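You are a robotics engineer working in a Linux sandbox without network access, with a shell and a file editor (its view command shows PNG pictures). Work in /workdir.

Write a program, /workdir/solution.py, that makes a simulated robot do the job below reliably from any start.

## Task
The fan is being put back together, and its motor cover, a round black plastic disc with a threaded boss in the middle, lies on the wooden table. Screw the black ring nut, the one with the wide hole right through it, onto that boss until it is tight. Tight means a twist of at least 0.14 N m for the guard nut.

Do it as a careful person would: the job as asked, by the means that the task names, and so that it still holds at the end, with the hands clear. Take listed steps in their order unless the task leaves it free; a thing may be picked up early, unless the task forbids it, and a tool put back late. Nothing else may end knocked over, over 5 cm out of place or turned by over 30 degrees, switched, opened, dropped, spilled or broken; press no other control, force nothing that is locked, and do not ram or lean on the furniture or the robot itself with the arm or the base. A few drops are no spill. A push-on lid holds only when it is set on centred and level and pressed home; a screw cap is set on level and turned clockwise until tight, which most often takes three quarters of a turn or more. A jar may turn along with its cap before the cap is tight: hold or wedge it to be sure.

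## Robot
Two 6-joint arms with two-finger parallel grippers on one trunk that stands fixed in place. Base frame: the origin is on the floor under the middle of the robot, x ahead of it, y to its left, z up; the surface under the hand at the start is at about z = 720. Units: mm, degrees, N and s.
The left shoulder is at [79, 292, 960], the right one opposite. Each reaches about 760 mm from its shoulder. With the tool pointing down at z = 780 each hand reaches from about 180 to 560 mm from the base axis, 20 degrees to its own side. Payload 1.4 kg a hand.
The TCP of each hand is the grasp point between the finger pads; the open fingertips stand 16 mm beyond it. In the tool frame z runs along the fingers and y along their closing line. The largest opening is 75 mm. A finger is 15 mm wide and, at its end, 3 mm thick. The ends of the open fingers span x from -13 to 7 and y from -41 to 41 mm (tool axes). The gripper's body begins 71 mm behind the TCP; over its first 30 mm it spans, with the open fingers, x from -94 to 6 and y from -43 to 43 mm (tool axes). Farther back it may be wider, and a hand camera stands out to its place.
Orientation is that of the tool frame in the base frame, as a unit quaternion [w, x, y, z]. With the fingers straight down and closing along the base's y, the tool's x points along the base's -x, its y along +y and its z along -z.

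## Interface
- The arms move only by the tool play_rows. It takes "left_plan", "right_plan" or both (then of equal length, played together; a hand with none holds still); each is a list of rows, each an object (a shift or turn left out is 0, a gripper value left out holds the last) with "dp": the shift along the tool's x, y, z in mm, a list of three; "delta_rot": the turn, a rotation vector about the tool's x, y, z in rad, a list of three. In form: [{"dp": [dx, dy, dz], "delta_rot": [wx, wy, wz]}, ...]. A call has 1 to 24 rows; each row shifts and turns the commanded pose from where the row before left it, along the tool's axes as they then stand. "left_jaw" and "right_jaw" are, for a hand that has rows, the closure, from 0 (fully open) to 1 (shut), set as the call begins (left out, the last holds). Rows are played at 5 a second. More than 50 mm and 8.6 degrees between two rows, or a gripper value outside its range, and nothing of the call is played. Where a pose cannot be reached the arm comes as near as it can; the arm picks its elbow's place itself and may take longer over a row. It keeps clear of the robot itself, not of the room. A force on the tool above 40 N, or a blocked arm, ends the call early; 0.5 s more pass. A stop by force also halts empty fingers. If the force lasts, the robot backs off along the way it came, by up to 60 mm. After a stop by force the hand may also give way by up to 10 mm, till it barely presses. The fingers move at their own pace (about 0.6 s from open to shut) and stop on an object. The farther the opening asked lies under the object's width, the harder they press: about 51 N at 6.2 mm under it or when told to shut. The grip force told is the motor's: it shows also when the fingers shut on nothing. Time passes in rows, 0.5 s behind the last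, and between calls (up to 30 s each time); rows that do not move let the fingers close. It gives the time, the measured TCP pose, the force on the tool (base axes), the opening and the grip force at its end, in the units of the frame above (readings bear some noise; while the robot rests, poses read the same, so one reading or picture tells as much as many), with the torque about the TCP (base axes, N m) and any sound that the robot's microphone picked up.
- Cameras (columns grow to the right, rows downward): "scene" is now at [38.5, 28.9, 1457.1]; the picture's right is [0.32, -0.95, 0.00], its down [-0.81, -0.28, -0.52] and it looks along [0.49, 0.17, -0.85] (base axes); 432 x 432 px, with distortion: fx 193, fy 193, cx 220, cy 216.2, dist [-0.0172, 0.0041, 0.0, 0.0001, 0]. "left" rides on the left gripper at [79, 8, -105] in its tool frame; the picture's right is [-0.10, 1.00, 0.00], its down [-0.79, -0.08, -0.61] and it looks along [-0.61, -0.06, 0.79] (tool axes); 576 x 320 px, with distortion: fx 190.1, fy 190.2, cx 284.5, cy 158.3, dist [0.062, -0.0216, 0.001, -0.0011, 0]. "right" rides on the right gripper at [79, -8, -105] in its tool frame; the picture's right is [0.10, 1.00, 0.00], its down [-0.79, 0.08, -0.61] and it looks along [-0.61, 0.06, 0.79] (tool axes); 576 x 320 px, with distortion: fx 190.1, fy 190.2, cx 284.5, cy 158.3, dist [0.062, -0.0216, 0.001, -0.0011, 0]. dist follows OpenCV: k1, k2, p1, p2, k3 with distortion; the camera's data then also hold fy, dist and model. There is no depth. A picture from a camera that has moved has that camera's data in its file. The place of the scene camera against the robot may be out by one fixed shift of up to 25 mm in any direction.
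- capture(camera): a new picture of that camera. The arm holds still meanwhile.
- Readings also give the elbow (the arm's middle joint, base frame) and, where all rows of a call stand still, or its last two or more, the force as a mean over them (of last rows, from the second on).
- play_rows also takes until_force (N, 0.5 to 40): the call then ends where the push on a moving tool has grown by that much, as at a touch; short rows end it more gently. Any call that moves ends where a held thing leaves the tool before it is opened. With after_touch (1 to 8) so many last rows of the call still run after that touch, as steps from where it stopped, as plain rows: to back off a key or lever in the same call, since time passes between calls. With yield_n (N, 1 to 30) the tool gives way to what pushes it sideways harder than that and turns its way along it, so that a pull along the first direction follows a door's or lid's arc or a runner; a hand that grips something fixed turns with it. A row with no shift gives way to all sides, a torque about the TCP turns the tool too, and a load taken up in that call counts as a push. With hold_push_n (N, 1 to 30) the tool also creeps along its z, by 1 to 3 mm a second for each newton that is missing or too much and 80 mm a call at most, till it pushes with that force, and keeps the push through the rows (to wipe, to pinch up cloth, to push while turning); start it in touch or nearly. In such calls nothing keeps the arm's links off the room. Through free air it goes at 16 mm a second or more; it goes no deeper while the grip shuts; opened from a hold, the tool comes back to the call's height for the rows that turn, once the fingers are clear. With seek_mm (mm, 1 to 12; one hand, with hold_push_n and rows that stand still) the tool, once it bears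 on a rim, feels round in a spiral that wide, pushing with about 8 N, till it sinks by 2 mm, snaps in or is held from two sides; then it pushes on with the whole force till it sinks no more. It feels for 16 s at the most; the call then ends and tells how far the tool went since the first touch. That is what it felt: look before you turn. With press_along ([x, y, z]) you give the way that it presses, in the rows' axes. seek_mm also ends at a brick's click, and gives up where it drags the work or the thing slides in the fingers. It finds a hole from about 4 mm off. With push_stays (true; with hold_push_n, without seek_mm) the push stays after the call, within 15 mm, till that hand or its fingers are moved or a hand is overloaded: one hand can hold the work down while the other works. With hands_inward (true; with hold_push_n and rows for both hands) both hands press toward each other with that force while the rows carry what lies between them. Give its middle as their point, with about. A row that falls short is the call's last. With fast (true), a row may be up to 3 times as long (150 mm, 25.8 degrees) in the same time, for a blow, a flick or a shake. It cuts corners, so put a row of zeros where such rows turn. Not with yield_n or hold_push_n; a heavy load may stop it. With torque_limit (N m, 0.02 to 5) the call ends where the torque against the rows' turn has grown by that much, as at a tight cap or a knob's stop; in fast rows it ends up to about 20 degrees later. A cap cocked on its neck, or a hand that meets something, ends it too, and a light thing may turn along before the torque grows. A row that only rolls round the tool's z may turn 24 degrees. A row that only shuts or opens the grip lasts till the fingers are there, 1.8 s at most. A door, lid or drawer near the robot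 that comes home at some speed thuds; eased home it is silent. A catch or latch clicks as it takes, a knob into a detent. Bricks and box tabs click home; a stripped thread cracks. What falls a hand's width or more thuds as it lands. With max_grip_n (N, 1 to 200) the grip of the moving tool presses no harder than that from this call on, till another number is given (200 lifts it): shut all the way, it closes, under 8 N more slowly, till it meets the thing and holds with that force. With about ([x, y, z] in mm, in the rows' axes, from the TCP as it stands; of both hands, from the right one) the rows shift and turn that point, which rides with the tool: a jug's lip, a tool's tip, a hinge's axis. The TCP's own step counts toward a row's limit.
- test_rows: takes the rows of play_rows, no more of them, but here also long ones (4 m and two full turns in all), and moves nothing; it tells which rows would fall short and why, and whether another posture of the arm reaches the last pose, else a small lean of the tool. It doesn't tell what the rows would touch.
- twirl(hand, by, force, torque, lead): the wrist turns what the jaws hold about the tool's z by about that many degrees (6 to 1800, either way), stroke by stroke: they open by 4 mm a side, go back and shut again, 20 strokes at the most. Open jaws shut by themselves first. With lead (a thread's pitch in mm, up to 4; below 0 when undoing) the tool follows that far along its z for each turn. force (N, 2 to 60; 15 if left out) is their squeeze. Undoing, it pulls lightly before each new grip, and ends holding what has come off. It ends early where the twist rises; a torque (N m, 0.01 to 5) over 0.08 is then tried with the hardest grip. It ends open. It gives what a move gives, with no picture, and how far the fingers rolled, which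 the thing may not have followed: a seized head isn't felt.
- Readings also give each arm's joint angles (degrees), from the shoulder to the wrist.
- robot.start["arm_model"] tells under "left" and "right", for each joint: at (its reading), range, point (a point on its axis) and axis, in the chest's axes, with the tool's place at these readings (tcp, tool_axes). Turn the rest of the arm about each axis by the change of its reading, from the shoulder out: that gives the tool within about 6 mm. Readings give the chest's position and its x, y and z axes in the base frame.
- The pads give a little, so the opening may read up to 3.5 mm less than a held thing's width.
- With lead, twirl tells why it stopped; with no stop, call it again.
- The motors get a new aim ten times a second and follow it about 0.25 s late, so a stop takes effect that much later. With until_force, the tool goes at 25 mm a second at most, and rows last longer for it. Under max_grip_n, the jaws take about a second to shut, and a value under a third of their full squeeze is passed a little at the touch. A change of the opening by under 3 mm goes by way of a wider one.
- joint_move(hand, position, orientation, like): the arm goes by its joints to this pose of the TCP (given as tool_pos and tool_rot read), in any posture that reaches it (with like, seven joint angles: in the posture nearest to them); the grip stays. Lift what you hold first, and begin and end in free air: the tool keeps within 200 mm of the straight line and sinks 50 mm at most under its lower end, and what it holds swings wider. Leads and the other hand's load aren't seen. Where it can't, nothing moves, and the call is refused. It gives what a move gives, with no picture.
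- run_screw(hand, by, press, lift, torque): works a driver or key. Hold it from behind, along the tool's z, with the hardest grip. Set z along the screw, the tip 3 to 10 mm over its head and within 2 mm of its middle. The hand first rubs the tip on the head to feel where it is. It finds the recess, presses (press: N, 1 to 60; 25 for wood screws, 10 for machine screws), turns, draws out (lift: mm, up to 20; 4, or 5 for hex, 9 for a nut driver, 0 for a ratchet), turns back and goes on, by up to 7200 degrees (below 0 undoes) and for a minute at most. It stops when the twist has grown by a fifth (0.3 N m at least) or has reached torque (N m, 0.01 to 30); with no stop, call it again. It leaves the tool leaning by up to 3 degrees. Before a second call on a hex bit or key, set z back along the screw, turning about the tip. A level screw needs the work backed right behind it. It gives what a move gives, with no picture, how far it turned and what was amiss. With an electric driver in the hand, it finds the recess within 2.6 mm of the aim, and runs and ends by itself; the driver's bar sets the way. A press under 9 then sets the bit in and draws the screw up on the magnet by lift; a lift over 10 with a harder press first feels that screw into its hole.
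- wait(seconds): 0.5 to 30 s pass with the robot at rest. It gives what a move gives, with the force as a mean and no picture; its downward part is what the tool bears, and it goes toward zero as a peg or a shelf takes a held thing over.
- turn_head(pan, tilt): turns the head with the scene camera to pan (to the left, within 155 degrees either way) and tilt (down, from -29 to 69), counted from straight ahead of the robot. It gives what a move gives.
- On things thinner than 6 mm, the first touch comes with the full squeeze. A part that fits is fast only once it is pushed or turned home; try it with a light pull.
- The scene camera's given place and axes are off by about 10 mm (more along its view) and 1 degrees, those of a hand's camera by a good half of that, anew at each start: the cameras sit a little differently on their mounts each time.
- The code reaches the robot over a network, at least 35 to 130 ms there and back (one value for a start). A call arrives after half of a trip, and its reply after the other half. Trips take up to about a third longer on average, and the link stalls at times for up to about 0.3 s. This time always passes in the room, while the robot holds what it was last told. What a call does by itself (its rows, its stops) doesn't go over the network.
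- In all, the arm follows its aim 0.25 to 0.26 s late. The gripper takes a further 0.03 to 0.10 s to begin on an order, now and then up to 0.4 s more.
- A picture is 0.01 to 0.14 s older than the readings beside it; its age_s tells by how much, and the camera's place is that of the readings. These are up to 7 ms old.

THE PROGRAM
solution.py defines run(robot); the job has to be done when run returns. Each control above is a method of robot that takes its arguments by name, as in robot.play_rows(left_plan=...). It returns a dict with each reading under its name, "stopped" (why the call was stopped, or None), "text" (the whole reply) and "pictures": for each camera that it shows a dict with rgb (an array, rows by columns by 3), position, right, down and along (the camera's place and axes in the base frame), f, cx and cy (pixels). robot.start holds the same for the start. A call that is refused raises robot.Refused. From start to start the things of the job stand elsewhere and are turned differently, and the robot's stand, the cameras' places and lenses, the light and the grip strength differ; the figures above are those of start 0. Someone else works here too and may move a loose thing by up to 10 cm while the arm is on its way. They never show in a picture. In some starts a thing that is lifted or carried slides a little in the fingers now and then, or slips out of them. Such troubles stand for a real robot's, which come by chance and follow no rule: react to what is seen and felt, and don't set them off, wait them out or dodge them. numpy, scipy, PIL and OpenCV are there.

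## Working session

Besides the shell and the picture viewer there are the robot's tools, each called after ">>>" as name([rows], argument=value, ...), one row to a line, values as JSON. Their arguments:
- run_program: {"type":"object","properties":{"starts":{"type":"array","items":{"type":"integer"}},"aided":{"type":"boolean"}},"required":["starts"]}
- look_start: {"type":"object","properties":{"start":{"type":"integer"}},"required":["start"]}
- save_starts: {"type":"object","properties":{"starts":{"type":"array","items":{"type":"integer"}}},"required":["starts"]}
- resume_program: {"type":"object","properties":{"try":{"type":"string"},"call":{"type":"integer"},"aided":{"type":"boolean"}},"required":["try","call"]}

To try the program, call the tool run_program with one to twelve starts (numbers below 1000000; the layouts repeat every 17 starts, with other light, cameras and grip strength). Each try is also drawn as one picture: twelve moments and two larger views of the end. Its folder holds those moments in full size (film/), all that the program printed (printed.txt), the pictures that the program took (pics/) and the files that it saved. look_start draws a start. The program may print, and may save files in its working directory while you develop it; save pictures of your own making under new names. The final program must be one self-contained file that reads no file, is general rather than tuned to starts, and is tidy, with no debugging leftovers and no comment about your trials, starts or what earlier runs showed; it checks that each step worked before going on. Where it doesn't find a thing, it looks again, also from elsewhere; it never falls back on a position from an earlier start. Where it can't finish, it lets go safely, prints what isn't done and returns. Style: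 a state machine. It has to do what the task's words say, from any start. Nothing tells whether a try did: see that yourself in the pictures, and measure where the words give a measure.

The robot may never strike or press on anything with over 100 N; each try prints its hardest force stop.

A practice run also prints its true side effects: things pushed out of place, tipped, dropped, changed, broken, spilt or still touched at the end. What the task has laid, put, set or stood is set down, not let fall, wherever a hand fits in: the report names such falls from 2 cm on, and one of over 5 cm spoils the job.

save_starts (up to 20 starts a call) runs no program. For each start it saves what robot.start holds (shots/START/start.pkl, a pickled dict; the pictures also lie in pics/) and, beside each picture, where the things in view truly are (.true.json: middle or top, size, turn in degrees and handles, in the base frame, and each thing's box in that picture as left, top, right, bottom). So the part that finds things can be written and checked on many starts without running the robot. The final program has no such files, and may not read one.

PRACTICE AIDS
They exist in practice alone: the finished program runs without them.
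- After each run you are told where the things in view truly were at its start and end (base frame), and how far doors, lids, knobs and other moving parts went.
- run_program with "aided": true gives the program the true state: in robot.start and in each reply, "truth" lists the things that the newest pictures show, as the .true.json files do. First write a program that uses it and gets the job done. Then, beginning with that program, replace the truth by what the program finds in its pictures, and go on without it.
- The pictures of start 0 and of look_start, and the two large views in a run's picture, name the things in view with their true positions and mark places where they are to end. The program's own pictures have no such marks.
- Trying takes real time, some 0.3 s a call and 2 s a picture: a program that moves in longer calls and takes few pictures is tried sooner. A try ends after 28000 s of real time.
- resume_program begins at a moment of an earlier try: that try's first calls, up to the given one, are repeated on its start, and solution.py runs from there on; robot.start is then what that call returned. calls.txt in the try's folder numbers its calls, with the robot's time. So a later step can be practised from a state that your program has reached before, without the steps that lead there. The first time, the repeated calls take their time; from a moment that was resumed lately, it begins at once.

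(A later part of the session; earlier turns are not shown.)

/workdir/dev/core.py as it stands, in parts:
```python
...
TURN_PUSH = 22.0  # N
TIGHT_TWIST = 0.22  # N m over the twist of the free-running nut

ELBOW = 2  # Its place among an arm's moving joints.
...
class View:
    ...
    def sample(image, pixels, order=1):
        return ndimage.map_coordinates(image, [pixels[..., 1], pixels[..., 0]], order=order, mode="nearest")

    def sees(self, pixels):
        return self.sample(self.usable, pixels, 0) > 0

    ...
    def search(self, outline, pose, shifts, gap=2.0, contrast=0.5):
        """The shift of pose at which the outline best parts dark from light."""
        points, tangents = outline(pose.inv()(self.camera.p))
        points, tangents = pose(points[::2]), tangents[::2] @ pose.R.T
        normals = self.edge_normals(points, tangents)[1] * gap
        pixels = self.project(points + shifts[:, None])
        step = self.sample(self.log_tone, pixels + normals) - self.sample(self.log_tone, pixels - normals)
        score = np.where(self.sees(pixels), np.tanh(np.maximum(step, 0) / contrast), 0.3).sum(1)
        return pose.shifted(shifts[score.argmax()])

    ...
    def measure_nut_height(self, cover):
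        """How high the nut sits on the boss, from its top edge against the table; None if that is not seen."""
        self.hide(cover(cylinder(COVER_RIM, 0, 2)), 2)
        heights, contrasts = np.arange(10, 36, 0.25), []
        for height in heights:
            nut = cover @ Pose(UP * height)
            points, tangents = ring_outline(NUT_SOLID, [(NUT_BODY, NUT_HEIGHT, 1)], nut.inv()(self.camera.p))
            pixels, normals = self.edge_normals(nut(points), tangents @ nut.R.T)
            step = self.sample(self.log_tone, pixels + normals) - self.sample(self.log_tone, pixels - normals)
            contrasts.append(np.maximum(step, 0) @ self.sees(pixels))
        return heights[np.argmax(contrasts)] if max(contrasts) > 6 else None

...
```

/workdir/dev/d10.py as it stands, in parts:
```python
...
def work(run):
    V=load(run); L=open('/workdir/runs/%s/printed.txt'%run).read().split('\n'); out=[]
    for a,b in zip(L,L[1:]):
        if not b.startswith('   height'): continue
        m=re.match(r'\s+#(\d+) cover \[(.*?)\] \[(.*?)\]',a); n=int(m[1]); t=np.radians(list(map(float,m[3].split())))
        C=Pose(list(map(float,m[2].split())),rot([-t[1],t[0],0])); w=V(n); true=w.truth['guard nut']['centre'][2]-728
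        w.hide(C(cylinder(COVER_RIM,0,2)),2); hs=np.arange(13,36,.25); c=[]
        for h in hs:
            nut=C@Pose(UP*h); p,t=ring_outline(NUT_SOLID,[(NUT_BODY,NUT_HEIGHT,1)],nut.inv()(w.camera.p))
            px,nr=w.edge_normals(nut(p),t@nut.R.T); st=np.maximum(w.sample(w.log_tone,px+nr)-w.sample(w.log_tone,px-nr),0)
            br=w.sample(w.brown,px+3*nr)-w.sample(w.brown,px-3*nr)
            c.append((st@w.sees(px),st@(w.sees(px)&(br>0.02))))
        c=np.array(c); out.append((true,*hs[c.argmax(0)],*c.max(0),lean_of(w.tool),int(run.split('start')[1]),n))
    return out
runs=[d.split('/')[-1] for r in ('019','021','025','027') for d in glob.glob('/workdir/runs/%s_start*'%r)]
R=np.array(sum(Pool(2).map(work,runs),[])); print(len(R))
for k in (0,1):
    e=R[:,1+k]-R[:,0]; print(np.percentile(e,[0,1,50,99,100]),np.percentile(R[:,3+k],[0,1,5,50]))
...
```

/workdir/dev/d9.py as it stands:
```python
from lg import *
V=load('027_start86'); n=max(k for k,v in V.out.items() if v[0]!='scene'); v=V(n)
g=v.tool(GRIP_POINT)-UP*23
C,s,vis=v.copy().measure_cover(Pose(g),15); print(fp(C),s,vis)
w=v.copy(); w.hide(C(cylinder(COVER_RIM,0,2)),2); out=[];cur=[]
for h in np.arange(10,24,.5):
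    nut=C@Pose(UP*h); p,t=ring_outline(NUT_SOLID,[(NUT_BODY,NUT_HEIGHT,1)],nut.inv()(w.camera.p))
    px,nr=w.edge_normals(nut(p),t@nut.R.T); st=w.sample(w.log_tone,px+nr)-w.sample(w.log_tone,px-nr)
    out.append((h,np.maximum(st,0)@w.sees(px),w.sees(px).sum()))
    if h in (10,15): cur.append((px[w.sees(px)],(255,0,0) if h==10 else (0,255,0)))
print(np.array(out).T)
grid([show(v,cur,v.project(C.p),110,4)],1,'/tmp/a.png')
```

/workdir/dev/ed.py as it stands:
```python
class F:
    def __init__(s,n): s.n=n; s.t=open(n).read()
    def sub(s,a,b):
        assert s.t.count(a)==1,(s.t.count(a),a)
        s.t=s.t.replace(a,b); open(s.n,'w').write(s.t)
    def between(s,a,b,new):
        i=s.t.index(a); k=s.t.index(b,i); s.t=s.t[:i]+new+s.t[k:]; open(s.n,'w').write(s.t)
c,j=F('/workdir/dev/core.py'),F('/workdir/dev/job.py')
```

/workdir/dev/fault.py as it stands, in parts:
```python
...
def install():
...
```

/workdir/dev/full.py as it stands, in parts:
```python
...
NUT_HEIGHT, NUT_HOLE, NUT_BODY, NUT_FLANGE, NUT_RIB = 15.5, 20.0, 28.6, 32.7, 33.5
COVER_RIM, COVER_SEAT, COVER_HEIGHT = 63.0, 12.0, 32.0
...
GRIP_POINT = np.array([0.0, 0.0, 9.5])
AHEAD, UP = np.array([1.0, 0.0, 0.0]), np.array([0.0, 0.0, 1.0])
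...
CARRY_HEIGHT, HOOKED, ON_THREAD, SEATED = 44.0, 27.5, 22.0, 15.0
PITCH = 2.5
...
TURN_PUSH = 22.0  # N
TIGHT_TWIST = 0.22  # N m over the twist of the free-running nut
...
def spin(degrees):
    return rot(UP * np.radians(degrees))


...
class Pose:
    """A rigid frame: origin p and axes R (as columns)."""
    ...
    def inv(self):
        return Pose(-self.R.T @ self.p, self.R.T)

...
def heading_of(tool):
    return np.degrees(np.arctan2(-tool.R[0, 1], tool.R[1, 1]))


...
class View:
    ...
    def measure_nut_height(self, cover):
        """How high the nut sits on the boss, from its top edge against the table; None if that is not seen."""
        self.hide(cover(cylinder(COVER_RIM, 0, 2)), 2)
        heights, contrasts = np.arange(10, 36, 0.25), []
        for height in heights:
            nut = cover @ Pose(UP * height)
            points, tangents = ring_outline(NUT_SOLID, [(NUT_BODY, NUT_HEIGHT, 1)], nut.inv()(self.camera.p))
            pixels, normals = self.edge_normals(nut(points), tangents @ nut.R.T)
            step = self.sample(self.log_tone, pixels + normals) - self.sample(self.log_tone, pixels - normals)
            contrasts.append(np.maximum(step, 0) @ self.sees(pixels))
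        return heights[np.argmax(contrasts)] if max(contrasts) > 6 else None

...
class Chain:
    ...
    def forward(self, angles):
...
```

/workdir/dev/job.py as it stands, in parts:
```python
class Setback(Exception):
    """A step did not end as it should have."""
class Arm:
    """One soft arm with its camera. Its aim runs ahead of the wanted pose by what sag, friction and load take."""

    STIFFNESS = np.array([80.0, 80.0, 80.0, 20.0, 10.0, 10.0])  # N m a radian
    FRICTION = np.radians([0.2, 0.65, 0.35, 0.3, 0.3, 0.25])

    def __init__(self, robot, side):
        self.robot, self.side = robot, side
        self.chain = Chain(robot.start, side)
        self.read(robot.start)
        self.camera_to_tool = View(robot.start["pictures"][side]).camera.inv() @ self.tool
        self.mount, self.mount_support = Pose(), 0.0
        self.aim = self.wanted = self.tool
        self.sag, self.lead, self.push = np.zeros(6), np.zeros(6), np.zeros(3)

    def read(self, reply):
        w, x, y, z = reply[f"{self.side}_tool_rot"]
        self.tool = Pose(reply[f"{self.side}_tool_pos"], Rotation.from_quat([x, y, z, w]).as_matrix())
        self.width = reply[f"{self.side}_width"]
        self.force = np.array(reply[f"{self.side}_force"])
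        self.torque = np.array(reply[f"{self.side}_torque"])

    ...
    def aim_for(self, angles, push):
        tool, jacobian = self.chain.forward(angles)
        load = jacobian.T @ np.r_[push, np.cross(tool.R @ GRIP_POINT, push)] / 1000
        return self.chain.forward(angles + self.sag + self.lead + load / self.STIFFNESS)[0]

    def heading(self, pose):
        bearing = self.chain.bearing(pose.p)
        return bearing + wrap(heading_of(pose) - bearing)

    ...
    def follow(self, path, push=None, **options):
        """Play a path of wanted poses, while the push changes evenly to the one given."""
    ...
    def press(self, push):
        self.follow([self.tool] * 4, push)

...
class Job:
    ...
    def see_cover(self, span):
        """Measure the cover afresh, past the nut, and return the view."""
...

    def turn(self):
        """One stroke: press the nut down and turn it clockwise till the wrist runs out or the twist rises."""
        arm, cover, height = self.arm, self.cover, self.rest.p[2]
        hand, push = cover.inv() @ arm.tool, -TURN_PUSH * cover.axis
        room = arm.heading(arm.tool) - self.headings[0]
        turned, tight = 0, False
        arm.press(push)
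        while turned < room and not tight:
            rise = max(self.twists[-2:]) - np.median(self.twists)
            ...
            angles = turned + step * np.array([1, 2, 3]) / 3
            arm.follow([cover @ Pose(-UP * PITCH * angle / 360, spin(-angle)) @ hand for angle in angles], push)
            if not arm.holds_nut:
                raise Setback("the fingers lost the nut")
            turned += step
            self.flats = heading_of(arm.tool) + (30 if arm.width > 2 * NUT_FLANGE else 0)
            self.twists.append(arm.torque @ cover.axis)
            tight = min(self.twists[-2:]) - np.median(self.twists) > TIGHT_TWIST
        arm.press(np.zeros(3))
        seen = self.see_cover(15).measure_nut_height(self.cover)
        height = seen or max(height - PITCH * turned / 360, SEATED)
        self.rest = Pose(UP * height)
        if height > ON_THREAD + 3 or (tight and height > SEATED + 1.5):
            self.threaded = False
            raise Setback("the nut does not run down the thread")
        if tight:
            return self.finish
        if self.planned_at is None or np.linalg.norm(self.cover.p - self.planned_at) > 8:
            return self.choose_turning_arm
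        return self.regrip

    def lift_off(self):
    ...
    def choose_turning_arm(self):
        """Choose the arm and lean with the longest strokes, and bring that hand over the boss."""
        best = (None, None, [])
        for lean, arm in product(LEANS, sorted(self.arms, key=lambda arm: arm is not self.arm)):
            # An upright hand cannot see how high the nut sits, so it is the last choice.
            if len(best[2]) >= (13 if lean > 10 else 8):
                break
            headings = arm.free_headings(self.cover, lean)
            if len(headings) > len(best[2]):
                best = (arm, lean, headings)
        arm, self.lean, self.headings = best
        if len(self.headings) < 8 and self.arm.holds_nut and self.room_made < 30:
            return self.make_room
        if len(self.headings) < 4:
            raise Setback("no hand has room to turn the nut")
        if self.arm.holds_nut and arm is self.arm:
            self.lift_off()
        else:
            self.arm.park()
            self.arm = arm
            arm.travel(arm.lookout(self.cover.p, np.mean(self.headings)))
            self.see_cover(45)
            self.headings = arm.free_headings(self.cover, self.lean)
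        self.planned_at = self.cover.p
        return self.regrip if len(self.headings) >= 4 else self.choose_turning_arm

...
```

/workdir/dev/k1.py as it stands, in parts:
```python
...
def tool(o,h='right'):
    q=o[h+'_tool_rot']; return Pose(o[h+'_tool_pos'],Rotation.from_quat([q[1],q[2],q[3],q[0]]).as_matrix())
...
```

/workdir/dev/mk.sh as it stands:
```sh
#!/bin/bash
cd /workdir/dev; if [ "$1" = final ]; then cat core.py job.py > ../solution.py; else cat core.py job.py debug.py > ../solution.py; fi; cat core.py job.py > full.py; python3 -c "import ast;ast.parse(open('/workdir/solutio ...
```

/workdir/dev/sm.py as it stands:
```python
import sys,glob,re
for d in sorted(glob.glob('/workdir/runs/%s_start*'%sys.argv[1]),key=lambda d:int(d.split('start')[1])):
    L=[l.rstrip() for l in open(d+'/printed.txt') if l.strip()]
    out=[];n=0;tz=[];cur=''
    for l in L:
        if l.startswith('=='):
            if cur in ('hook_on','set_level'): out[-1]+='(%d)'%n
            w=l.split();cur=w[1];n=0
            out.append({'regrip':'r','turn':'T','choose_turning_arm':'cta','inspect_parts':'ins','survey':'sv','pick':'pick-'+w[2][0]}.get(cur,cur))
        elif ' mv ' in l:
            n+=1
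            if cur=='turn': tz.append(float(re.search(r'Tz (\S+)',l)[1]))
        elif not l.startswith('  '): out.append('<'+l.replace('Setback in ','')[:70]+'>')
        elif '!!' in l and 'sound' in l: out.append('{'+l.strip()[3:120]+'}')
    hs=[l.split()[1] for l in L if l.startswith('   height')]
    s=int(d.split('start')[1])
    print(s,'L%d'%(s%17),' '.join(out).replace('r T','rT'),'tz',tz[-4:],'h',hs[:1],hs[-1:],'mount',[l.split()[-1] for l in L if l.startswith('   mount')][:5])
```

```bash
cd /workdir/dev && python3 - <<'E'
from ed import *
c.sub("np.arange(10, 36, 0.25)","np.arange(SEATED - 2, COVER_HEIGHT + 4, 0.25)")
j.sub('''        load = jacobian.T @ np.r_[push, np.cross(tool.R @ GRIP_POINT, push)] / 1000
        return self.chain.forward(angles + self.sag + self.lead + load / self.STIFFNESS)[0]
''','''        give = jacobian.T @ np.r_[push, np.cross(tool.R @ GRIP_POINT, push)] / 1000 / self.STIFFNESS
        give /= max(1, np.linalg.norm(jacobian[:3] @ give) / self.MAX_TRAIL)
        return self.chain.forward(angles + self.sag + self.lead + give)[0]
''')
j.sub('''    FRICTION = np.radians([0.2, 0.65, 0.35, 0.3, 0.3, 0.25])
''','''    FRICTION = np.radians([0.2, 0.65, 0.35, 0.3, 0.3, 0.25])
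    MAX_TRAIL = 110.0  # The robot stops an arm as blocked that trails its aim by much more.
''')
j.between('''    def turn(self):''','''        arm.press(np.zeros(3))
        seen =''','''    def stroke(self):
        """Press the nut down and turn it clockwise till the arm runs out of room or the twist rises.

        Returns the angle turned and whether the twist says tight.
        """
        arm, cover = self.arm, self.cover
        hand, push = cover.inv() @ arm.tool, -TURN_PUSH * cover.axis
        room = arm.heading(arm.tool) - self.headings[0]
        turned, tight = 0, False
        arm.press(push)
        while turned < room and arm.holds_nut and not tight:
            rise = max(self.twists[-2:]) - np.median(self.twists)
            step = min(np.interp(rise, (0.05, 0.1, 0.2, 0.3), (15, 5, 2, 0.5)), room - turned + 0.1)
            if self.rest.p[2] < SEATED + 1:
                step = min(step, 2 + turned)
            angles = turned + step * np.array([1, 2, 3]) / 3
            try:
                arm.follow([cover @ Pose(-UP * PITCH * angle / 360, spin(-angle)) @ hand for angle in angles], push)
            except Setback:
                if turned < 25:
                    raise
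                break
            turned += step
            self.twists.append(arm.torque @ cover.axis)
            tight = min(self.twists[-2:]) - np.median(self.twists) > TIGHT_TWIST
''')
j.between('''        arm.press(np.zeros(3))
        seen =''','''        self.rest = Pose(UP * height)''','''        arm.press(np.zeros(3))
        return turned, tight

    def turn(self):
        """Make one stroke, and check by the nut's height that it runs down the thread and is tight on its seat."""
        arm = self.arm
        turned, tight = self.stroke()
        if not arm.holds_nut:
            raise Setback("the fingers lost the nut")
        self.flats = heading_of(arm.tool) + (30 if arm.width > 2 * NUT_FLANGE else 0)
        seen = self.see_cover(15).measure_nut_height(self.cover)
        height = seen or max(self.rest.p[2] - PITCH * turned / 360, SEATED)
''')
E
sed -n '/def stroke/,/def lift_off/p' job.py; cat > f_a.py <<'E'
SHORT = 0
FAULTS = {}
install()
E
./mk.sh; awk 'length>120' full.py
```

```text
    def stroke(self):
        """Press the nut down and turn it clockwise till the arm runs out of room or the twist rises.

        Returns the angle turned and whether the twist says tight.
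        """
        arm, cover = self.arm, self.cover
        hand, push = cover.inv() @ arm.tool, -TURN_PUSH * cover.axis
        room = arm.heading(arm.tool) - self.headings[0]
        turned, tight = 0, False
        arm.press(push)
        while turned < room and arm.holds_nut and not tight:
            rise = max(self.twists[-2:]) - np.median(self.twists)
            step = min(np.interp(rise, (0.05, 0.1, 0.2, 0.3), (15, 5, 2, 0.5)), room - turned + 0.1)
            if self.rest.p[2] < SEATED + 1:
                step = min(step, 2 + turned)
            angles = turned + step * np.array([1, 2, 3]) / 3
            try:
                arm.follow([cover @ Pose(-UP * PITCH * angle / 360, spin(-angle)) @ hand for angle in angles], push)
            except Setback:
                if turned < 25:
                    raise
                break
            turned += step
            self.twists.append(arm.torque @ cover.axis)
            tight = min(self.twists[-2:]) - np.median(self.twists) > TIGHT_TWIST
        arm.press(np.zeros(3))
        return turned, tight

    def turn(self):
        """Make one stroke, and check by the nut's height that it runs down the thread and is tight on its seat."""
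        arm = self.arm
        turned, tight = self.stroke()
        if not arm.holds_nut:
            raise Setback("the fingers lost the nut")
        self.flats = heading_of(arm.tool) + (30 if arm.width > 2 * NUT_FLANGE else 0)
        seen = self.see_cover(15).measure_nut_height(self.cover)
        height = seen or max(self.rest.p[2] - PITCH * turned / 360, SEATED)
        self.rest = Pose(UP * height)
        if height > ON_THREAD + 3 or (tight and height > SEATED + 1.5):
            self.threaded = False
            raise Setback("the nut does not run down the thread")
        if tight:
            return self.finish
        if self.planned_at is None or np.linalg.norm(self.cover.p - self.planned_at) > 8:
            return self.choose_turning_arm
        return self.regrip

    def lift_off(self):
```

```bash
cd /workdir/dev && cat > d11.py <<'E'
import glob,re,sys,numpy as np
for r in sys.argv[1:]:
  for d in sorted(glob.glob('/workdir/runs/%s_start*'%r),key=lambda d:int(d.split('start')[1])):
    st='';ys=[];tz=[];hd=[]
    for l in open(d+'/printed.txt'):
        if l.startswith('=='): st=l.split()[1]
        m=re.search(r'TRUE \[.*? (\d+)\] y(\S+) t\d+ \[.*?\] y(\S+)',l)
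        if m and (st=='set_level' or ys): ys.append(int(m[2])-int(m[3]))
        if st=='turn' and ' mv ' in l: tz.append(float(re.search(r'Tz (\S+)',l)[1])); hd.append(int(re.search(r'hd (\S+)',l)[1]))
    dy=(-np.diff(ys)+30)%360-30
    print(d.split('/')[-1],dy.sum(),'med %.2f'%np.median(tz),' '.join('%d:%.2f'%(h-hd[-2],t) for h,t in list(zip(hd,tz))[-12:-1]))
E
python3 d11.py 025 027
```

```text
025_start1 899 med 0.08 56:-0.02 53:0.16 50:0.05 42:0.10 27:0.11 12:0.20 8:0.27 6:0.25 3:0.29 1:0.32 0:0.32
025_start2 900 med 0.08 60:0.01 52:0.05 37:-0.02 23:0.14 10:0.24 7:0.30 6:0.26 4:0.29 2:0.31 0:0.42 0:0.42
025_start3 901 med 0.06 20:0.18 16:0.24 14:0.25 11:0.25 9:0.23 7:0.27 5:0.29 3:0.28 2:0.27 0:0.38 0:0.39
025_start5 899 med 0.08 54:0.05 39:0.10 25:0.12 11:0.27 8:0.29 7:0.26 5:0.30 3:0.33 2:0.28 0:0.41 0:0.38
025_start6 899 med 0.07 105:0.05 91:0.06 76:0.12 61:0.10 46:0.08 31:0.06 16:0.15 6:0.27 4:0.30 2:0.32 0:0.32
025_start7 900 med 0.08 -109:0.30 -110:0.28 -109:-0.03 11:-0.06 10:0.25 9:0.27 6:0.22 4:0.29 2:0.27 1:0.36 0:0.40
025_start8 900 med 0.07 54:0.03 46:0.04 31:0.04 17:0.16 9:0.25 6:0.28 5:0.29 3:0.27 1:0.27 1:0.48 0:0.56
025_start9 899 med 0.08 41:0.06 26:0.14 15:0.25 13:0.24 10:0.21 7:0.27 6:0.34 4:0.29 3:0.27 1:0.30 0:0.39
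025_start11 893 med 0.05 73:0.10 65:0.13 56:0.11 47:0.11 36:0.09 25:0.13 15:0.15 6:0.21 3:0.24 1:0.30 0:0.30
025_start12 899 med 0.08 69:0.13 54:0.06 39:0.06 25:0.07 11:0.29 9:0.27 7:0.24 5:0.28 3:0.28 0:0.31 0:0.43
025_start14 900 med 0.09 62:-0.03 61:0.09 57:0.05 49:0.10 34:0.13 19:0.16 7:0.28 5:0.28 2:0.30 1:0.42 0:0.49
027_start3 900 med 0.07 61:0.10 46:0.15 34:0.13 21:0.15 10:0.24 7:0.27 5:0.28 3:0.29 1:0.25 0:0.49 0:0.62
027_start23 898 med 0.06 74:0.06 59:0.07 45:0.11 30:0.03 16:0.16 10:0.23 8:0.24 5:0.28 4:0.28 2:0.31 0:0.29
027_start29 900 med 0.09 55:0.11 40:0.17 30:0.12 22:0.19 17:0.18 11:0.21 7:0.27 5:0.29 3:0.28 1:0.35 0:0.38
027_start86 901 med 0.10 -17:0.07 -32:0.09 -46:0.25 -47:0.25 -47:-0.04 13:0.03 12:0.19 8:0.22 3:0.27 1:0.40 0:0.48
027_start87 892 med 0.06 96:0.04 81:0.05 66:-0.02 51:0.05 37:0.01 22:0.09 8:0.22 5:0.25 3:0.27 1:0.28 0:0.29
027_start88 900 med 0.07 86:0.10 73:0.07 58:0.08 43:0.08 28:0.09 14:0.20 9:0.22 6:0.23 3:0.24 0:0.41 0:0.47
027_start89 897 med 0.07 -82:0.10 -82:-0.05 38:-0.01 37:0.03 32:0.08 25:0.06 10:0.19 6:0.23 3:0.26 1:0.31 0:0.30
027_start91 895 med 0.07 86:0.08 71:0.09 56:0.05 41:0.08 26:0.10 12:0.19 8:0.26 5:0.25 4:0.25 1:0.33 0:0.34
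027_start95 900 med 0.08 79:0.09 64:0.09 49:0.06 34:0.07 20:0.16 9:0.26 6:0.27 4:0.32 2:0.29 1:0.33 0:0.42
027_start97 900 med 0.09 -106:0.24 -109:0.24 -112:0.26 -112:0.34 -112:-0.06 8:0.02 7:0.16 6:0.22 3:0.26 0:0.47 0:0.48
027_start98 899 med 0.06 77:0.16 67:0.09 58:0.09 43:0.02 28:0.09 14:0.16 7:0.27 4:0.25 3:0.27 1:0.36 0:0.30
027_start99 897 med 0.09 -56:0.04 64:-0.15 62:0.09 58:0.12 50:0.12 36:0.07 21:0.16 7:0.26 4:0.30 1:0.35 0:0.33
```

```bash
cd /workdir/dev && python3 - <<'E'
from ed import *
c.sub('''TIGHT_TWIST = 0.22  # N m over the twist of the free-running nut
''','''# N m over the twist of the free-running nut, with room for noise above the 0.14 that counts as tight:
# a sharp rise as the nut comes to its stop, or a lasting one should the cover turn along before that.
SHARP_TWIST, LASTING_TWIST = 0.26, 0.19
''')
j.sub('''            tight = min(self.twists[-2:]) - np.median(self.twists) > TIGHT_TWIST
''','''            rises = self.twists[-13:] - np.median(self.twists)
            tight = min(rises[-2:]) > SHARP_TWIST or np.median(rises) > LASTING_TWIST
''')
E
./mk.sh; python3 -c "
import numpy as np; t=[.1,.2,.3]; print(t[-13:]-np.median(t))"
```

```text
[-0.1  0.   0.1]
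```

>>> run_program(starts=[87,29,11,91,19,18], aided=true)

```text
start 87: the program ran to its end; ended at 325 s after 399 calls; force stops 0; side effects: none; picture: runs/028_start87/film.png
truly, at the start (base frame, mm): motor cover middle [547.0, 146.0, 736.0], turned -1.0 degrees; guard nut middle [550.0, -150.0, 728.0], turned -90.0 degrees; small oil cup middle [670.0, 350.0, 734.0], turned -90.0 degrees; right table drawer middle [512.0, -298.0, 611.0], slid to 0.0 (shut 0.0, open 300.0); grease brush middle [634.0, 250.0, 724.0], turned -90.0 degrees; steel parts dish middle [680.0, 20.0, 733.0], turned -90.0 degrees
truly, at the end (base frame, mm): motor cover middle [551.0, 139.0, 736.0], turned 1.0 degrees; guard nut middle [551.0, 139.0, 743.0], turned 105.0 degrees; right table drawer middle [512.0, -298.0, 611.0], slid to 0.0 (shut 0.0, open 300.0); grease brush middle [634.0, 250.0, 724.0], turned -90.0 degrees; left table drawer middle [512.0, 157.0, 611.0], slid to 0.0 (shut 0.0, open 300.0); small oil cup middle [670.0, 350.0, 734.0], turned -90.0 degrees
truly, parts that move: right table drawer slides from 0 (shut) to 300 (open) mm: 0 at the start, 0 to 0 on the way, 0 at the end; left table drawer slides from 0 (shut) to 300 (open) mm: 0 at the start, 0 to 0 on the way, 0 at the end; rim ring clip turns from 0 (shut) to 80 (open) degrees: 80 at the start, 80 to 80 on the way, 80 at the end

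start 29: the program ran to its end; ended at 309 s after 310 calls; force stops 0; side effects: none; picture: runs/028_start29/film.png
truly, at the start (base frame, mm): motor cover middle [300.0, 103.0, 736.0], turned 97.0 degrees; grease brush middle [342.0, 272.0, 724.0], turned -45.0 degrees; spinner nut middle [481.0, 226.0, 733.0], turned -45.0 degrees; small oil cup middle [297.0, 368.0, 734.0], turned -45.0 degrees; steel parts dish middle [537.0, 142.0, 733.0], turned -45.0 degrees; left table drawer middle [322.0, 120.0, 611.0], slid to 0.0 (shut 0.0, open 300.0); guard nut middle [566.0, -70.0, 728.0], turned -45.0 degrees; rim ring clip middle [360.0, 480.0, 727.0], turned to 80.0 degrees (shut 0.0, open 80.0)
truly, at the end (base frame, mm): motor cover middle [300.0, 100.0, 736.0], turned 98.0 degrees; small oil cup middle [297.0, 368.0, 734.0], turned -45.0 degrees; grease brush middle [342.0, 272.0, 724.0], turned -45.0 degrees; guard nut middle [300.0, 100.0, 743.0], turned -129.0 degrees; spinner nut middle [481.0, 226.0, 733.0], turned -45.0 degrees; rim ring clip middle [360.0, 480.0, 727.0], turned to 80.0 degrees (shut 0.0, open 80.0); steel parts dish middle [537.0, 142.0, 733.0], turned -45.0 degrees; left table drawer middle [322.0, 120.0, 611.0], slid to 0.0 (shut 0.0, open 300.0)
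truly, parts that move: left table drawer slides from 0 (shut) to 300 (open) mm: 0 at the start, 0 to 0 on the way, 0 at the end; rim ring clip turns from 0 (shut) to 80 (open) degrees: 80 at the start, 80 to 80 on the way, 80 at the end

start 11: the program ran to its end; ended at 246 s after 281 calls; force stops 0; side effects: none; picture: runs/028_start11/film.png
truly, at the start (base frame, mm): motor cover middle [395.0, 22.0, 736.0], turned -35.0 degrees; grease brush middle [343.0, 272.0, 724.0], turned -45.0 degrees; spinner nut middle [481.0, 226.0, 733.0], turned -45.0 degrees; small oil cup middle [297.0, 368.0, 734.0], turned -45.0 degrees; steel parts dish middle [537.0, 141.0, 733.0], turned -45.0 degrees; guard nut middle [566.0, -71.0, 728.0], turned -45.0 degrees; left table drawer middle [322.0, 120.0, 611.0], slid to 0.0 (shut 0.0, open 300.0); rim ring clip middle [360.0, 479.0, 727.0], turned to 80.0 degrees (shut 0.0, open 80.0)
truly, at the end (base frame, mm): motor cover middle [391.0, 21.0, 736.0], turned -35.0 degrees; small oil cup middle [297.0, 368.0, 734.0], turned -45.0 degrees; grease brush middle [343.0, 272.0, 724.0], turned -45.0 degrees; rim ring clip middle [360.0, 479.0, 727.0], turned to 80.0 degrees (shut 0.0, open 80.0); spinner nut middle [481.0, 226.0, 733.0], turned -45.0 degrees; guard nut middle [391.0, 21.0, 743.0], turned 152.0 degrees; steel parts dish middle [537.0, 141.0, 733.0], turned -45.0 degrees; left table drawer middle [322.0, 120.0, 611.0], slid to 0.0 (shut 0.0, open 300.0)
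truly, parts that move: left table drawer slides from 0 (shut) to 300 (open) mm: 0 at the start, 0 to 0 on the way, 0 at the end; rim ring clip turns from 0 (shut) to 80 (open) degrees: 80 at the start, 80 to 80 on the way, 80 at the end; right table drawer slides from 0 (shut) to 300 (open) mm: 0 at the start, 0 to 0 on the way, 0 at the end

start 91: the program ran to its end; ended at 240 s after 270 calls; force stops 0; side effects: none; picture: runs/028_start91/film.png
truly, at the start (base frame, mm): motor cover middle [470.0, 85.0, 736.0], turned 132.0 degrees; grease brush middle [343.0, 343.0, 724.0], turned -45.0 degrees; guard nut middle [566.0, 0.0, 728.0], turned -45.0 degrees; spinner nut middle [481.0, 297.0, 733.0], turned -45.0 degrees; steel parts dish middle [537.0, 212.0, 733.0], turned -45.0 degrees; left table drawer middle [322.0, 191.0, 611.0], slid to 0.0 (shut 0.0, open 300.0); small oil cup middle [297.0, 438.0, 734.0], turned -45.0 degrees; right table drawer middle [643.0, -131.0, 611.0], slid to 0.0 (shut 0.0, open 300.0)
truly, at the end (base frame, mm): motor cover middle [472.0, 84.0, 736.0], turned 127.0 degrees; grease brush middle [343.0, 343.0, 724.0], turned -45.0 degrees; small oil cup middle [297.0, 438.0, 734.0], turned -45.0 degrees; spinner nut middle [481.0, 297.0, 733.0], turned -45.0 degrees; steel parts dish middle [537.0, 212.0, 733.0], turned -45.0 degrees; rim ring clip middle [360.0, 550.0, 727.0], turned to 80.0 degrees (shut 0.0, open 80.0); guard nut middle [472.0, 84.0, 743.0], turned 137.0 degrees; left table drawer middle [322.0, 191.0, 611.0], slid to 0.0 (shut 0.0, open 300.0)
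truly, parts that move: left table drawer slides from 0 (shut) to 300 (open) mm: 0 at the start, 0 to 0 on the way, 0 at the end; right table drawer slides from 0 (shut) to 300 (open) mm: 0 at the start, 0 to 0 on the way, 0 at the end; rim ring clip turns from 0 (shut) to 80 (open) degrees: 80 at the start, 80 to 80 on the way, 80 at the end

start 19: the program ran to its end; ended at 331 s after 399 calls; force stops 0; side effects: none; picture: runs/028_start19/film.png
truly, at the start (base frame, mm): motor cover middle [547.0, 146.0, 736.0], turned -1.0 degrees; guard nut middle [550.0, -150.0, 728.0], turned -90.0 degrees; small oil cup middle [670.0, 350.0, 734.0], turned -90.0 degrees; grease brush middle [634.0, 250.0, 724.0], turned -90.0 degrees
truly, at the end (base frame, mm): motor cover middle [550.0, 140.0, 736.0], turned -4.0 degrees; guard nut middle [550.0, 140.0, 743.0], turned 87.0 degrees; right table drawer middle [512.0, -298.0, 611.0], slid to 0.0 (shut 0.0, open 300.0); grease brush middle [634.0, 250.0, 724.0], turned -90.0 degrees; left table drawer middle [512.0, 157.0, 611.0], slid to 0.0 (shut 0.0, open 300.0); small oil cup middle [670.0, 350.0, 734.0], turned -90.0 degrees
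truly, parts that move: left table drawer slides from 0 (shut) to 300 (open) mm: 0 at the start, 0 to 0 on the way, 0 at the end; right table drawer slides from 0 (shut) to 300 (open) mm: 0 at the start, 0 to 0 on the way, 0 at the end; rim ring clip turns from 0 (shut) to 80 (open) degrees: 80 at the start, 80 to 80 on the way, 80 at the end

start 18: the program ran to its end; ended at 704 s after 1960 calls; force stops 0; side effects: none; picture: runs/028_start18/film.png
truly, at the start (base frame, mm): motor cover middle [267.0, 42.0, 736.0], turned 91.0 degrees; grease brush middle [343.0, 272.0, 724.0], turned -45.0 degrees; spinner nut middle [481.0, 226.0, 733.0], turned -45.0 degrees; steel parts dish middle [537.0, 141.0, 733.0], turned -45.0 degrees; small oil cup middle [297.0, 368.0, 734.0], turned -45.0 degrees; guard nut middle [566.0, -71.0, 728.0], turned -45.0 degrees; left table drawer middle [322.0, 120.0, 611.0], slid to 0.0 (shut 0.0, open 300.0); rim ring clip middle [360.0, 479.0, 727.0], turned to 80.0 degrees (shut 0.0, open 80.0)
truly, at the end (base frame, mm): motor cover middle [259.0, 34.0, 736.0], turned 94.0 degrees; small oil cup middle [297.0, 368.0, 734.0], turned -45.0 degrees; grease brush middle [343.0, 272.0, 724.0], turned -45.0 degrees; rim ring clip middle [360.0, 479.0, 727.0], turned to 80.0 degrees (shut 0.0, open 80.0); spinner nut middle [481.0, 226.0, 733.0], turned -45.0 degrees; guard nut middle [259.0, 34.0, 743.0], turned -113.0 degrees; steel parts dish middle [537.0, 141.0, 733.0], turned -45.0 degrees; left table drawer middle [322.0, 120.0, 611.0], slid to 0.0 (shut 0.0, open 300.0)
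truly, parts that move: left table drawer slides from 0 (shut) to 300 (open) mm: 0 at the start, 0 to 0 on the way, 0 at the end; rim ring clip turns from 0 (shut) to 80 (open) degrees: 80 at the start, 80 to 80 on the way, 80 at the end
```

```bash
cd /workdir/dev; python3 sm.py 028 | sed 's/<Done: the nut is screwed down tight on the cover.>//'; python3 d11.py 028; grep -E "free right|== (choose|make)|height" ../runs/028_start18/printed.txt | sed -E 's/TRUE \[([0-9 ]+)\] (y[-0-9]+).*/\1 \2/; s/ cpu.*//; s/free right//; s/== choose_turning_arm right/\nCTA/' | tr -s ' ' | tr '\n' ';' | sed 's/;CTA/\nCTA/g' | cut -c1-520
```

```text
11 L11 sv ins pick-r carry hook_on(3) set_level(1) T cta rT rT rT rT rT finish  tz [0.24, 0.36, 0.43, -0.06] h ['20.75'] ['15.0'] mount ['0.93']
18 L1 sv ins pick-r carry hook_on(4) set_level(1) T cta rT rT rT rT cta rT rT rT rT <turn: right hand out of reach, approached as far as the arm can> recover sv cta rT rT rT rT rT rT cta make_room cta rT rT rT rT rT finish  tz [0.22, 0.28, 0.32, 0.01] h ['20.75'] ['15.25'] mount ['0.96']
19 L2 sv ins pick-r carry hand_on put_down sv ins pick-l carry hook_on(5) set_level(1) T cta rT rT rT rT rT finish  tz [0.25, 0.39, 0.39, 0.02] h ['20.25'] ['15.0'] mount ['0.97', '0.95']
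29 L12 sv ins pick-r carry hook_on(4) set_level(1) T cta rT rT rT rT rT rT rT finish  tz [0.3, 0.38, 0.47, 0.01] h ['20.75'] ['15.25'] mount ['0.92', '0.99']
87 L2 sv ins pick-r carry hand_on put_down sv ins pick-l carry hook_on(4) set_level(1) T cta rT rT rT rT rT finish  tz [0.32, 0.47, 0.43, -0.01] h ['20.5'] ['15.0'] mount ['0.88', '0.95', '0.90', '1.00']
91 L6 sv ins pick-l carry hook_on(3) set_level(1) T cta rT rT rT rT rT finish  tz [0.15, 0.73, 0.74, 0.03] h ['20.5'] ['15.0'] mount ['1.00']
028_start11 900 med 0.05 66:0.14 56:0.05 45:0.02 30:0.03 16:0.15 11:0.20 8:0.21 5:0.20 2:0.24 0:0.36 0:0.43
028_start18 900 med 0.08 -47:0.27 -48:0.28 -50:0.29 -53:0.31 -54:0.26 -55:0.27 -57:0.30 -57:0.01 3:0.22 1:0.28 0:0.32
028_start19 899 med 0.08 54:0.07 39:0.05 25:0.06 10:0.27 8:0.25 7:0.32 5:0.29 4:0.28 2:0.25 1:0.39 0:0.39
028_start29 902 med 0.08 52:0.12 36:0.11 22:0.16 12:0.22 8:0.25 6:0.29 4:0.31 2:0.32 1:0.30 0:0.38 0:0.47
028_start87 901 med 0.07 62:0.02 58:0.03 50:0.10 35:0.05 21:0.13 7:0.31 5:0.24 4:0.28 2:0.32 1:0.47 0:0.43
028_start91 900 med 0.07 129:0.06 114:0.08 99:0.04 84:0.08 69:0.05 54:0.06 39:0.08 24:0.12 10:0.15 0:0.73 0:0.74
 20 [ 58.5 108.5]; 21 [ 58.5 168.5]; height 20.75 266 41 749 y0;
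CTA 65.5; 14 [ 58.7 118.7]; 20 [ 58.7 128.7]; 25 [ 68.7 158.7]; 30 [ 68.7 158.7]; 35 [ 68.7 158.7]; 40 [ 68.7 148.7]; height 20.5 264 40 749 y-50; height 20.0 264 40 749 y-110; height 19.5 261 38 748 y-169; height 19.0 259 36 748 y131;
CTA 186.1; 14 [59.4 99.4]; 20 [ 59.4 109.4]; 25 [ 69.4 109.4]; 30 [ 69.4 159.4]; 35 [ 69.4 159.4]; 40 [ 69.4 149.4]; height 15.25 258 37 747 y70; height 15.0 258 35 747 y11; height 14.75 258 35 746 y-49;
CTA 317.4; 14 [70.2 80.2]; 20 []; 25 []; 30 [160.2 160.2]; 35 [140.2 160.2]; 40 [130.2 150.2]; 7 [60.2 90.2]; 0 [50.2 90.2]; 0 [50.1 90.1]; height None 250 35 746 y-69; height None 248 35 746 y-111; height None 247 35 746 y-140; height None 248 34 746 y179; height None 247 34 745 y138; height None 244 34 745 y109;
CTA 494.2; 14 [71.2 91.2]; 20 [81.2 81.2]; 25 []; 30 []; 35 [151.2 161.2]; 40 [141.2 151.2]; 7 [61.2 91.2]; 0 [51.2 91.2];== make_room right 494.2;
CTA 536.9; 14 [ 59.3 109.3]; 20 [ 69.3 109.3]; 25 [ 69.3 119.3]; 30 [ 69.3 159.3]; 35 [ 69.3 159.3]; 40 [ 79.3 149.3]; height 16.25 256 34 745 y69; height 15.75 256 33 744 y10; height 15.5 256 34 744 y-50; height 15.0 258 35 743 y-109; height 15.25 259 34 743 y-113;
```

```bash
cd /workdir/dev && sed -i "s/for r in ('019','021','025','027')/for r in ('028',)/; s/^print(R\[np.argsort.*/print(R[R[:,6]==18])/" d10.py && python3 d10.py; grep -v "^ *$" ../runs/028_start18/printed.txt | grep -B8 -A6 "Setback in turn" | cut -c1-250;  grep -v "^ *$" ../runs/028_start18/printed.txt | grep -A3 "== make_room" | cut -c1-250
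```

```text
51
[-4.   -3.88 -0.5   6.38  6.5 ] [ 0.88  0.97  1.1  17.14]
[-3.75 -3.75 -0.5   6.38  6.5 ] [ 0.88  0.97  1.08 17.14]
[[  21.     20.75   20.75   22.5    22.5    20.7    18.    123.  ]
 [  21.     20.5    20.5    18.06   18.06   24.59   18.    394.  ]
 [  21.     20.     20.     17.61   17.61   25.46   18.    412.  ]
 [  20.     19.5    19.5    18.09   18.09   25.36   18.    430.  ]
 [  20.     19.25   19.25   18.41   18.41   24.96   18.    448.  ]
 [  19.     15.25   15.25   17.31   17.31   30.12   18.    720.  ]
 [  19.     15.     15.25   17.35   17.33   29.82   18.    740.  ]
 [  18.     14.75   14.75   18.39   18.39   31.15   18.    760.  ]
 [  18.     23.25   23.25    1.08    1.08   -1.53   18.   1166.  ]
 [  18.     23.     23.      1.59    1.59   -2.31   18.   1184.  ]
 [  18.     24.     24.      1.06    1.06   -1.77   18.   1202.  ]
 [  18.     24.25   24.25    1.28    1.28   -1.42   18.   1220.  ]
 [  17.     23.5    23.5     1.13    1.09   -0.76   18.   1238.  ]
 [  17.     22.75   22.75    0.88    0.88   -1.57   18.   1256.  ]
 [  17.     16.25   16.25   14.23   14.23   30.92   18.   1875.  ]
 [  16.     15.75   15.75   15.35   15.35   30.23   18.   1892.  ]
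 [  16.     15.5    15.5    14.35   14.35   30.8    18.   1912.  ]
 [  15.     15.     15.     14.38   14.38   30.57   18.   1938.  ]
 [  15.     15.25   15.25    7.3     7.3    30.75   18.   1953.  ]]
   #765 mv r 300.1 [254.4  34.8 761.9] hd 131 e [0.5 0.5 0.3] [ 0.1 -0.1  0.2] F [1.3, 0.4, 0.6] Tz 0.07 w 75.0
   #766 mv r 301.3 [253.8  34.1 752.7] hd 131 e [ 0.1 -0.1  0.1] [-0.  -0.1  0.2] F [-0.4, -0.5, 2.2] Tz 0.04 w 75.0
   #767 cover [252.   34.8 720.1] [1.1 0.7] h-0 s1.00 v0.80 GRIP [ 1.  -1.7 32.5] TRUE [253  37 746] y-49 t0 [253  37 736] y92 t0
   #768 mv r 302.7 [252.9  35.3 743.3] hd 130 e [ 0.4  0.2 -0.3] [-0.   0.2 -0.3] F [0.8, -1.1, 2.4] Tz 0.0 w 75.0
   #769 mv r 304.5 [252.4  35.4 743.1] hd 130 e [-0.1  0.3 -0.5] [-0.   0.2 -0.3] F [1.1, -0.8, 2.2] Tz 0.0 w 59.1
   #770 cover [251.5  35.4 720.2] [1.1 0.7] h-0 s1.00 v0.82 GRIP [ 0.7 -0.6 23. ] TRUE [252  37 746] y-49 t0 [252  37 736] y92 t0
== turn right 304.5 cpu 9
   !! ["right hand out of reach, approached as far as the arm can: row 4 (row 4: the arm would meet the robot's body; short by 7.0 mm and 1.0 degrees)"]
Setback in turn: right hand out of reach, approached as far as the arm can
== recover right 306.1 cpu 9
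== survey right 306.1 cpu 9
   #772 mv r 307.7 [252.8  35.1 742.9] hd 130 e [1.  2.7 2.6] [ 0.7  0.2 -0.2] F [-0.5, -1.0, 2.1] Tz -0.02 w 59.1
   #773 mv r 309.6 [251.8  34.3 742.9] hd 130 e [0.  2.  2.6] [ 0.5  0.3 -0.2] F [-0.2, -0.4, 1.4] Tz -0.03 w 75.0
   #774 mv r 311.2 [248.3  30.7 778.3] hd 129 e [-3.3 -3.6 -4.7] [-0.4  1.4 -0.2] F [0.6, 0.8, -1.6] Tz -0.01 w 75.0
   #776 mv r 312.7 [251.9  32.3 825.4] hd 130 e [-3.1  1.5  0.4] [0.  0.2 0.3] F [0.5, 0.1, -3.0] Tz 0.03 w 75.0
== make_room right 494.2 cpu 16
   #1602 mv r 536.9 [256.8  29.8 742.9] hd 51 e [-2.5  1.4  1.8] [0.1 0.2 0.4] F [-4.0, -4.1, 1.2] Tz -0.04 w 59.3
   #1603 cover [256.4  30.3 722.7] [0.5 0.7] h0 s1.00 v0.65 GRIP [-0.  -0.5 20.1] TRUE [256  33 745] y110 t0 [256  33 736] y95 t0
== choose_turning_arm right 536.9 cpu 16
```

```bash
cd /workdir/dev && grep -A1 -E "#(448|720) cover" ../runs/028_start18/printed.txt | cut -c1-200; sed -i "s/V=load('027_start86'); n=.*; v=V(n)/V=load('028_start18'); v=V(720)/; s/h in (10,15)/h in (15,19)/; s/if h==10/if h==15/" d9.py && echo "print(v.rgb[150:200:3,288], v.brown[150:200:3,288])" >> d9.py && python3 d9.py
```

```text
   #448 cover [258.7  35.9 719.6] [0.8 0.3] h-0 s1.00 v0.82 GRIP [-0.2 -0.8 26.2] TRUE [259  36 748] y131 t0 [259  36 736] y92 t0
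   height 19.0 TRUE [259  36 748] y131 t0 [259  36 736] y92 t0
--
   #720 cover [257.3  36.6 719.5] [0.8 0.4] h-0 s0.99 v0.82 GRIP [-0.1 -0.7 25.8] TRUE [258  37 747] y70 t0 [258  37 736] y92 t0
   height 15.25 TRUE [258  37 747] y70 t0 [258  37 736] y92 t0
[257.31  36.56 719.47] [0.84 0.42] h0 0.9368421052631579 0.8796296296296297
[[10.   10.5  11.   11.5  12.   12.5  13.   13.5  14.   14.5  15.   15.5  16.   16.5  17.   17.5  18.   18.5  19.   19.5  20.   20.5  21.   21.5  22.   22.5  23.   23.5 ]
 [ 0.51  0.2   0.28  0.55  0.99  1.85  3.33  6.53 10.5  14.46 16.89 17.24 15.65 13.05 11.32 11.05 12.08 13.57 14.06 13.09 10.82  8.69  6.26  4.3   2.36  1.44  0.8   0.43]
 [27.   27.   27.   28.   28.   28.   28.   28.   28.   28.   27.   27.   27.   27.   27.   27.   27.   27.   27.   27.   27.   28.   28.   28.   27.   27.   27.   27.  ]]
[[ 36  37  36]
 [  9   9   8]
 [  2   2   1]
 [  4   3   2]
 [  1   2   1]
 [  2   2   2]
 [  0   0   0]
 [ 52  51  47]
 [106  95  76]
 [122 107  84]
 [119 105  83]
 [123 108  86]
 [128 112  90]
 [101  86  66]
 [180 153 118]
 [175 155 123]
 [170 151 122]] [ 0.    0.01  0.02  0.04  0.02 -0.    0.01  0.04  0.09  0.11  0.11  0.11  0.11  0.14  0.14  0.11  0.1 ]
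```

View /tmp/a.png

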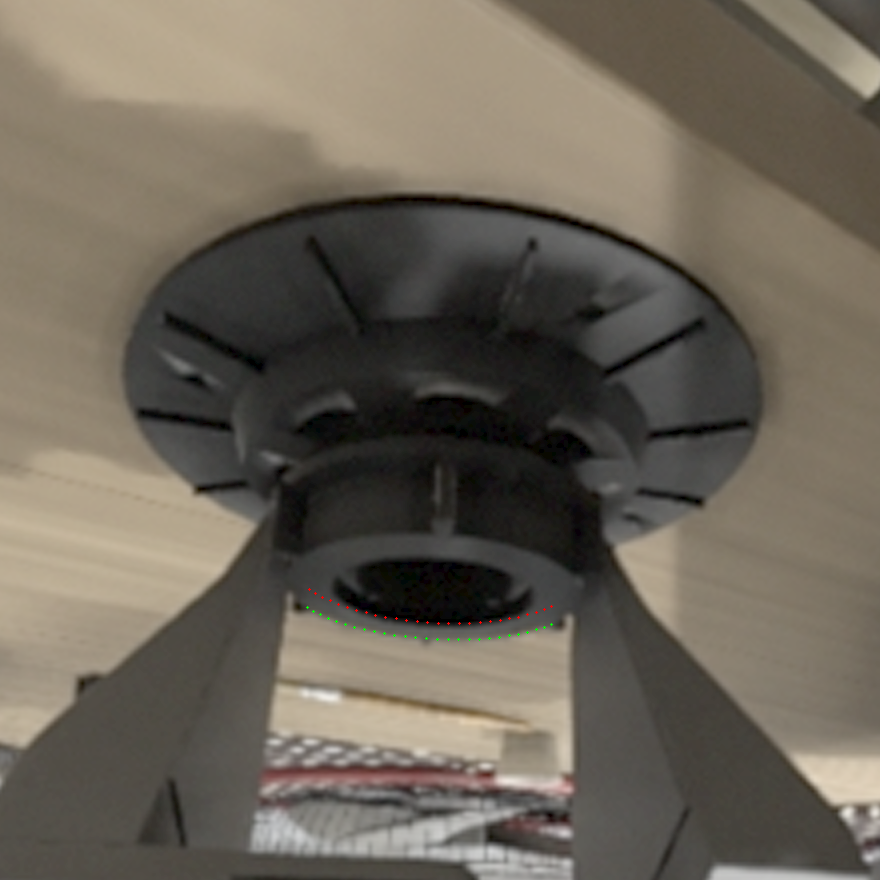

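```bash
cd /workdir/dev && python3 - <<'E'
t=open('d10.py').read()
t=t.replace("br=w.sample(w.brown,px+3*nr)-w.sample(w.brown,px-3*nr)","a,b=np.exp(w.sample(w.log_tone,px+nr)),np.exp(w.sample(w.log_tone,px-nr))")
t=t.replace("st@(w.sees(px)&(br>0.02))","np.maximum(a-b,0)@w.sees(px)")
t=t.replace("for r in ('028',)","for r in ('019','021','025','027','028')")
t=t[:t.index("for k in (0,1):")]+'''
R=R[R[:,3]>6]
for k in (0,1):
    e=R[:,1+k]-R[:,0]; print(np.percentile(e,[0,1,50,99,100]),np.percentile(R[:,3+k],[0,1,5,50]), 'seated',np.percentile(R[R[:,0]==15,1+k],[0,50,100]))
print(R[np.argsort(-np.abs(R[:,2]-R[:,0]))[:5]]); print(R[np.argsort(R[:,4])[:5]])
'''
t=t.replace("print(len(R))","print(len(R),'blind',R[R[:,3]<=6][:,[0,2,3,4]])")
open('d10.py','w').write(t)
E
python3 d10.py
```

```text
329 blind [[ 18.    17.75   5.82 326.09]
 [ 17.    17.5    4.04 236.27]
 [ 16.    17.     2.82 189.32]
 [ 15.    17.25   2.05 135.34]
 [ 18.    23.25   1.08  59.48]
 [ 18.    23.     1.59  88.31]
 [ 18.    24.     1.06  68.7 ]
 [ 18.    24.25   1.28  88.83]
 [ 17.    23.5    1.13  76.66]
 [ 17.    24.25   0.88  55.28]]
[-4.   -1.46 -0.5   0.5   0.75] [ 7.3   8.68 12.73 18.25] seated [14.5 15.  15.5]
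[-1.   -0.75  0.    0.75  1.  ] [366.53 393.23 482.32 814.48] seated [15.  15.5 16. ]
[[  22.     20.5    21.     16.87  651.82   11.46   50.    127.  ]
 [  15.     15.5    16.     12.69  528.12   16.74    3.    611.  ]
 [  17.     17.5    18.     13.15  516.13   16.89    3.    217.  ]
 [  19.     19.75   20.      8.1   476.69    5.41   34.    469.  ]
 [  22.     20.75   21.     19.6  1107.12   23.9    47.    113.  ]]
[[  15.     15.5    15.5    10.65  366.53   10.61   11.    274.  ]
 [  21.     20.75   21.25   12.57  370.72    9.77   11.    298.  ]
 [  16.     15.25   15.25   10.5   378.63   11.05   98.    268.  ]
 [  15.     15.25   15.25   11.85  392.51   15.88    6.    264.  ]
 [  15.     15.25   15.5     7.3   396.48   30.75   18.   1953.  ]]
```

```bash
cd /workdir/dev && python3 - <<'E'
from ed import *
c.sub('''            step = self.sample(self.log_tone, pixels + normals) - self.sample(self.log_tone, pixels - normals)
            contrasts.append''','''            step = self.sample(self.tone, pixels + normals) - self.sample(self.tone, pixels - normals)
            contrasts.append''')
c.sub("if max(contrasts) > 6 else None","if max(contrasts) > 250 else None")
j.sub('''            if self.rest.p[2] < SEATED + 1:
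                step = min(step, 2 + turned)
''','''            if self.rest.p[2] - PITCH * turned / 360 < SEATED + 1.5:
                step = min(step, 2 + turned, 5)
''')
j.sub("(tight and height > SEATED + 1.5)","(tight and height > SEATED + 2)")
j.sub('''        if len(self.headings) < 8 and self.arm.holds_nut and self.room_made < 30:
''','''        cramped = len(self.headings) < (8 if self.room_made else 11)
        if cramped and self.arm.holds_nut and self.room_made < 30:
''')
E
./mk.sh
```

```text
(no output)
```

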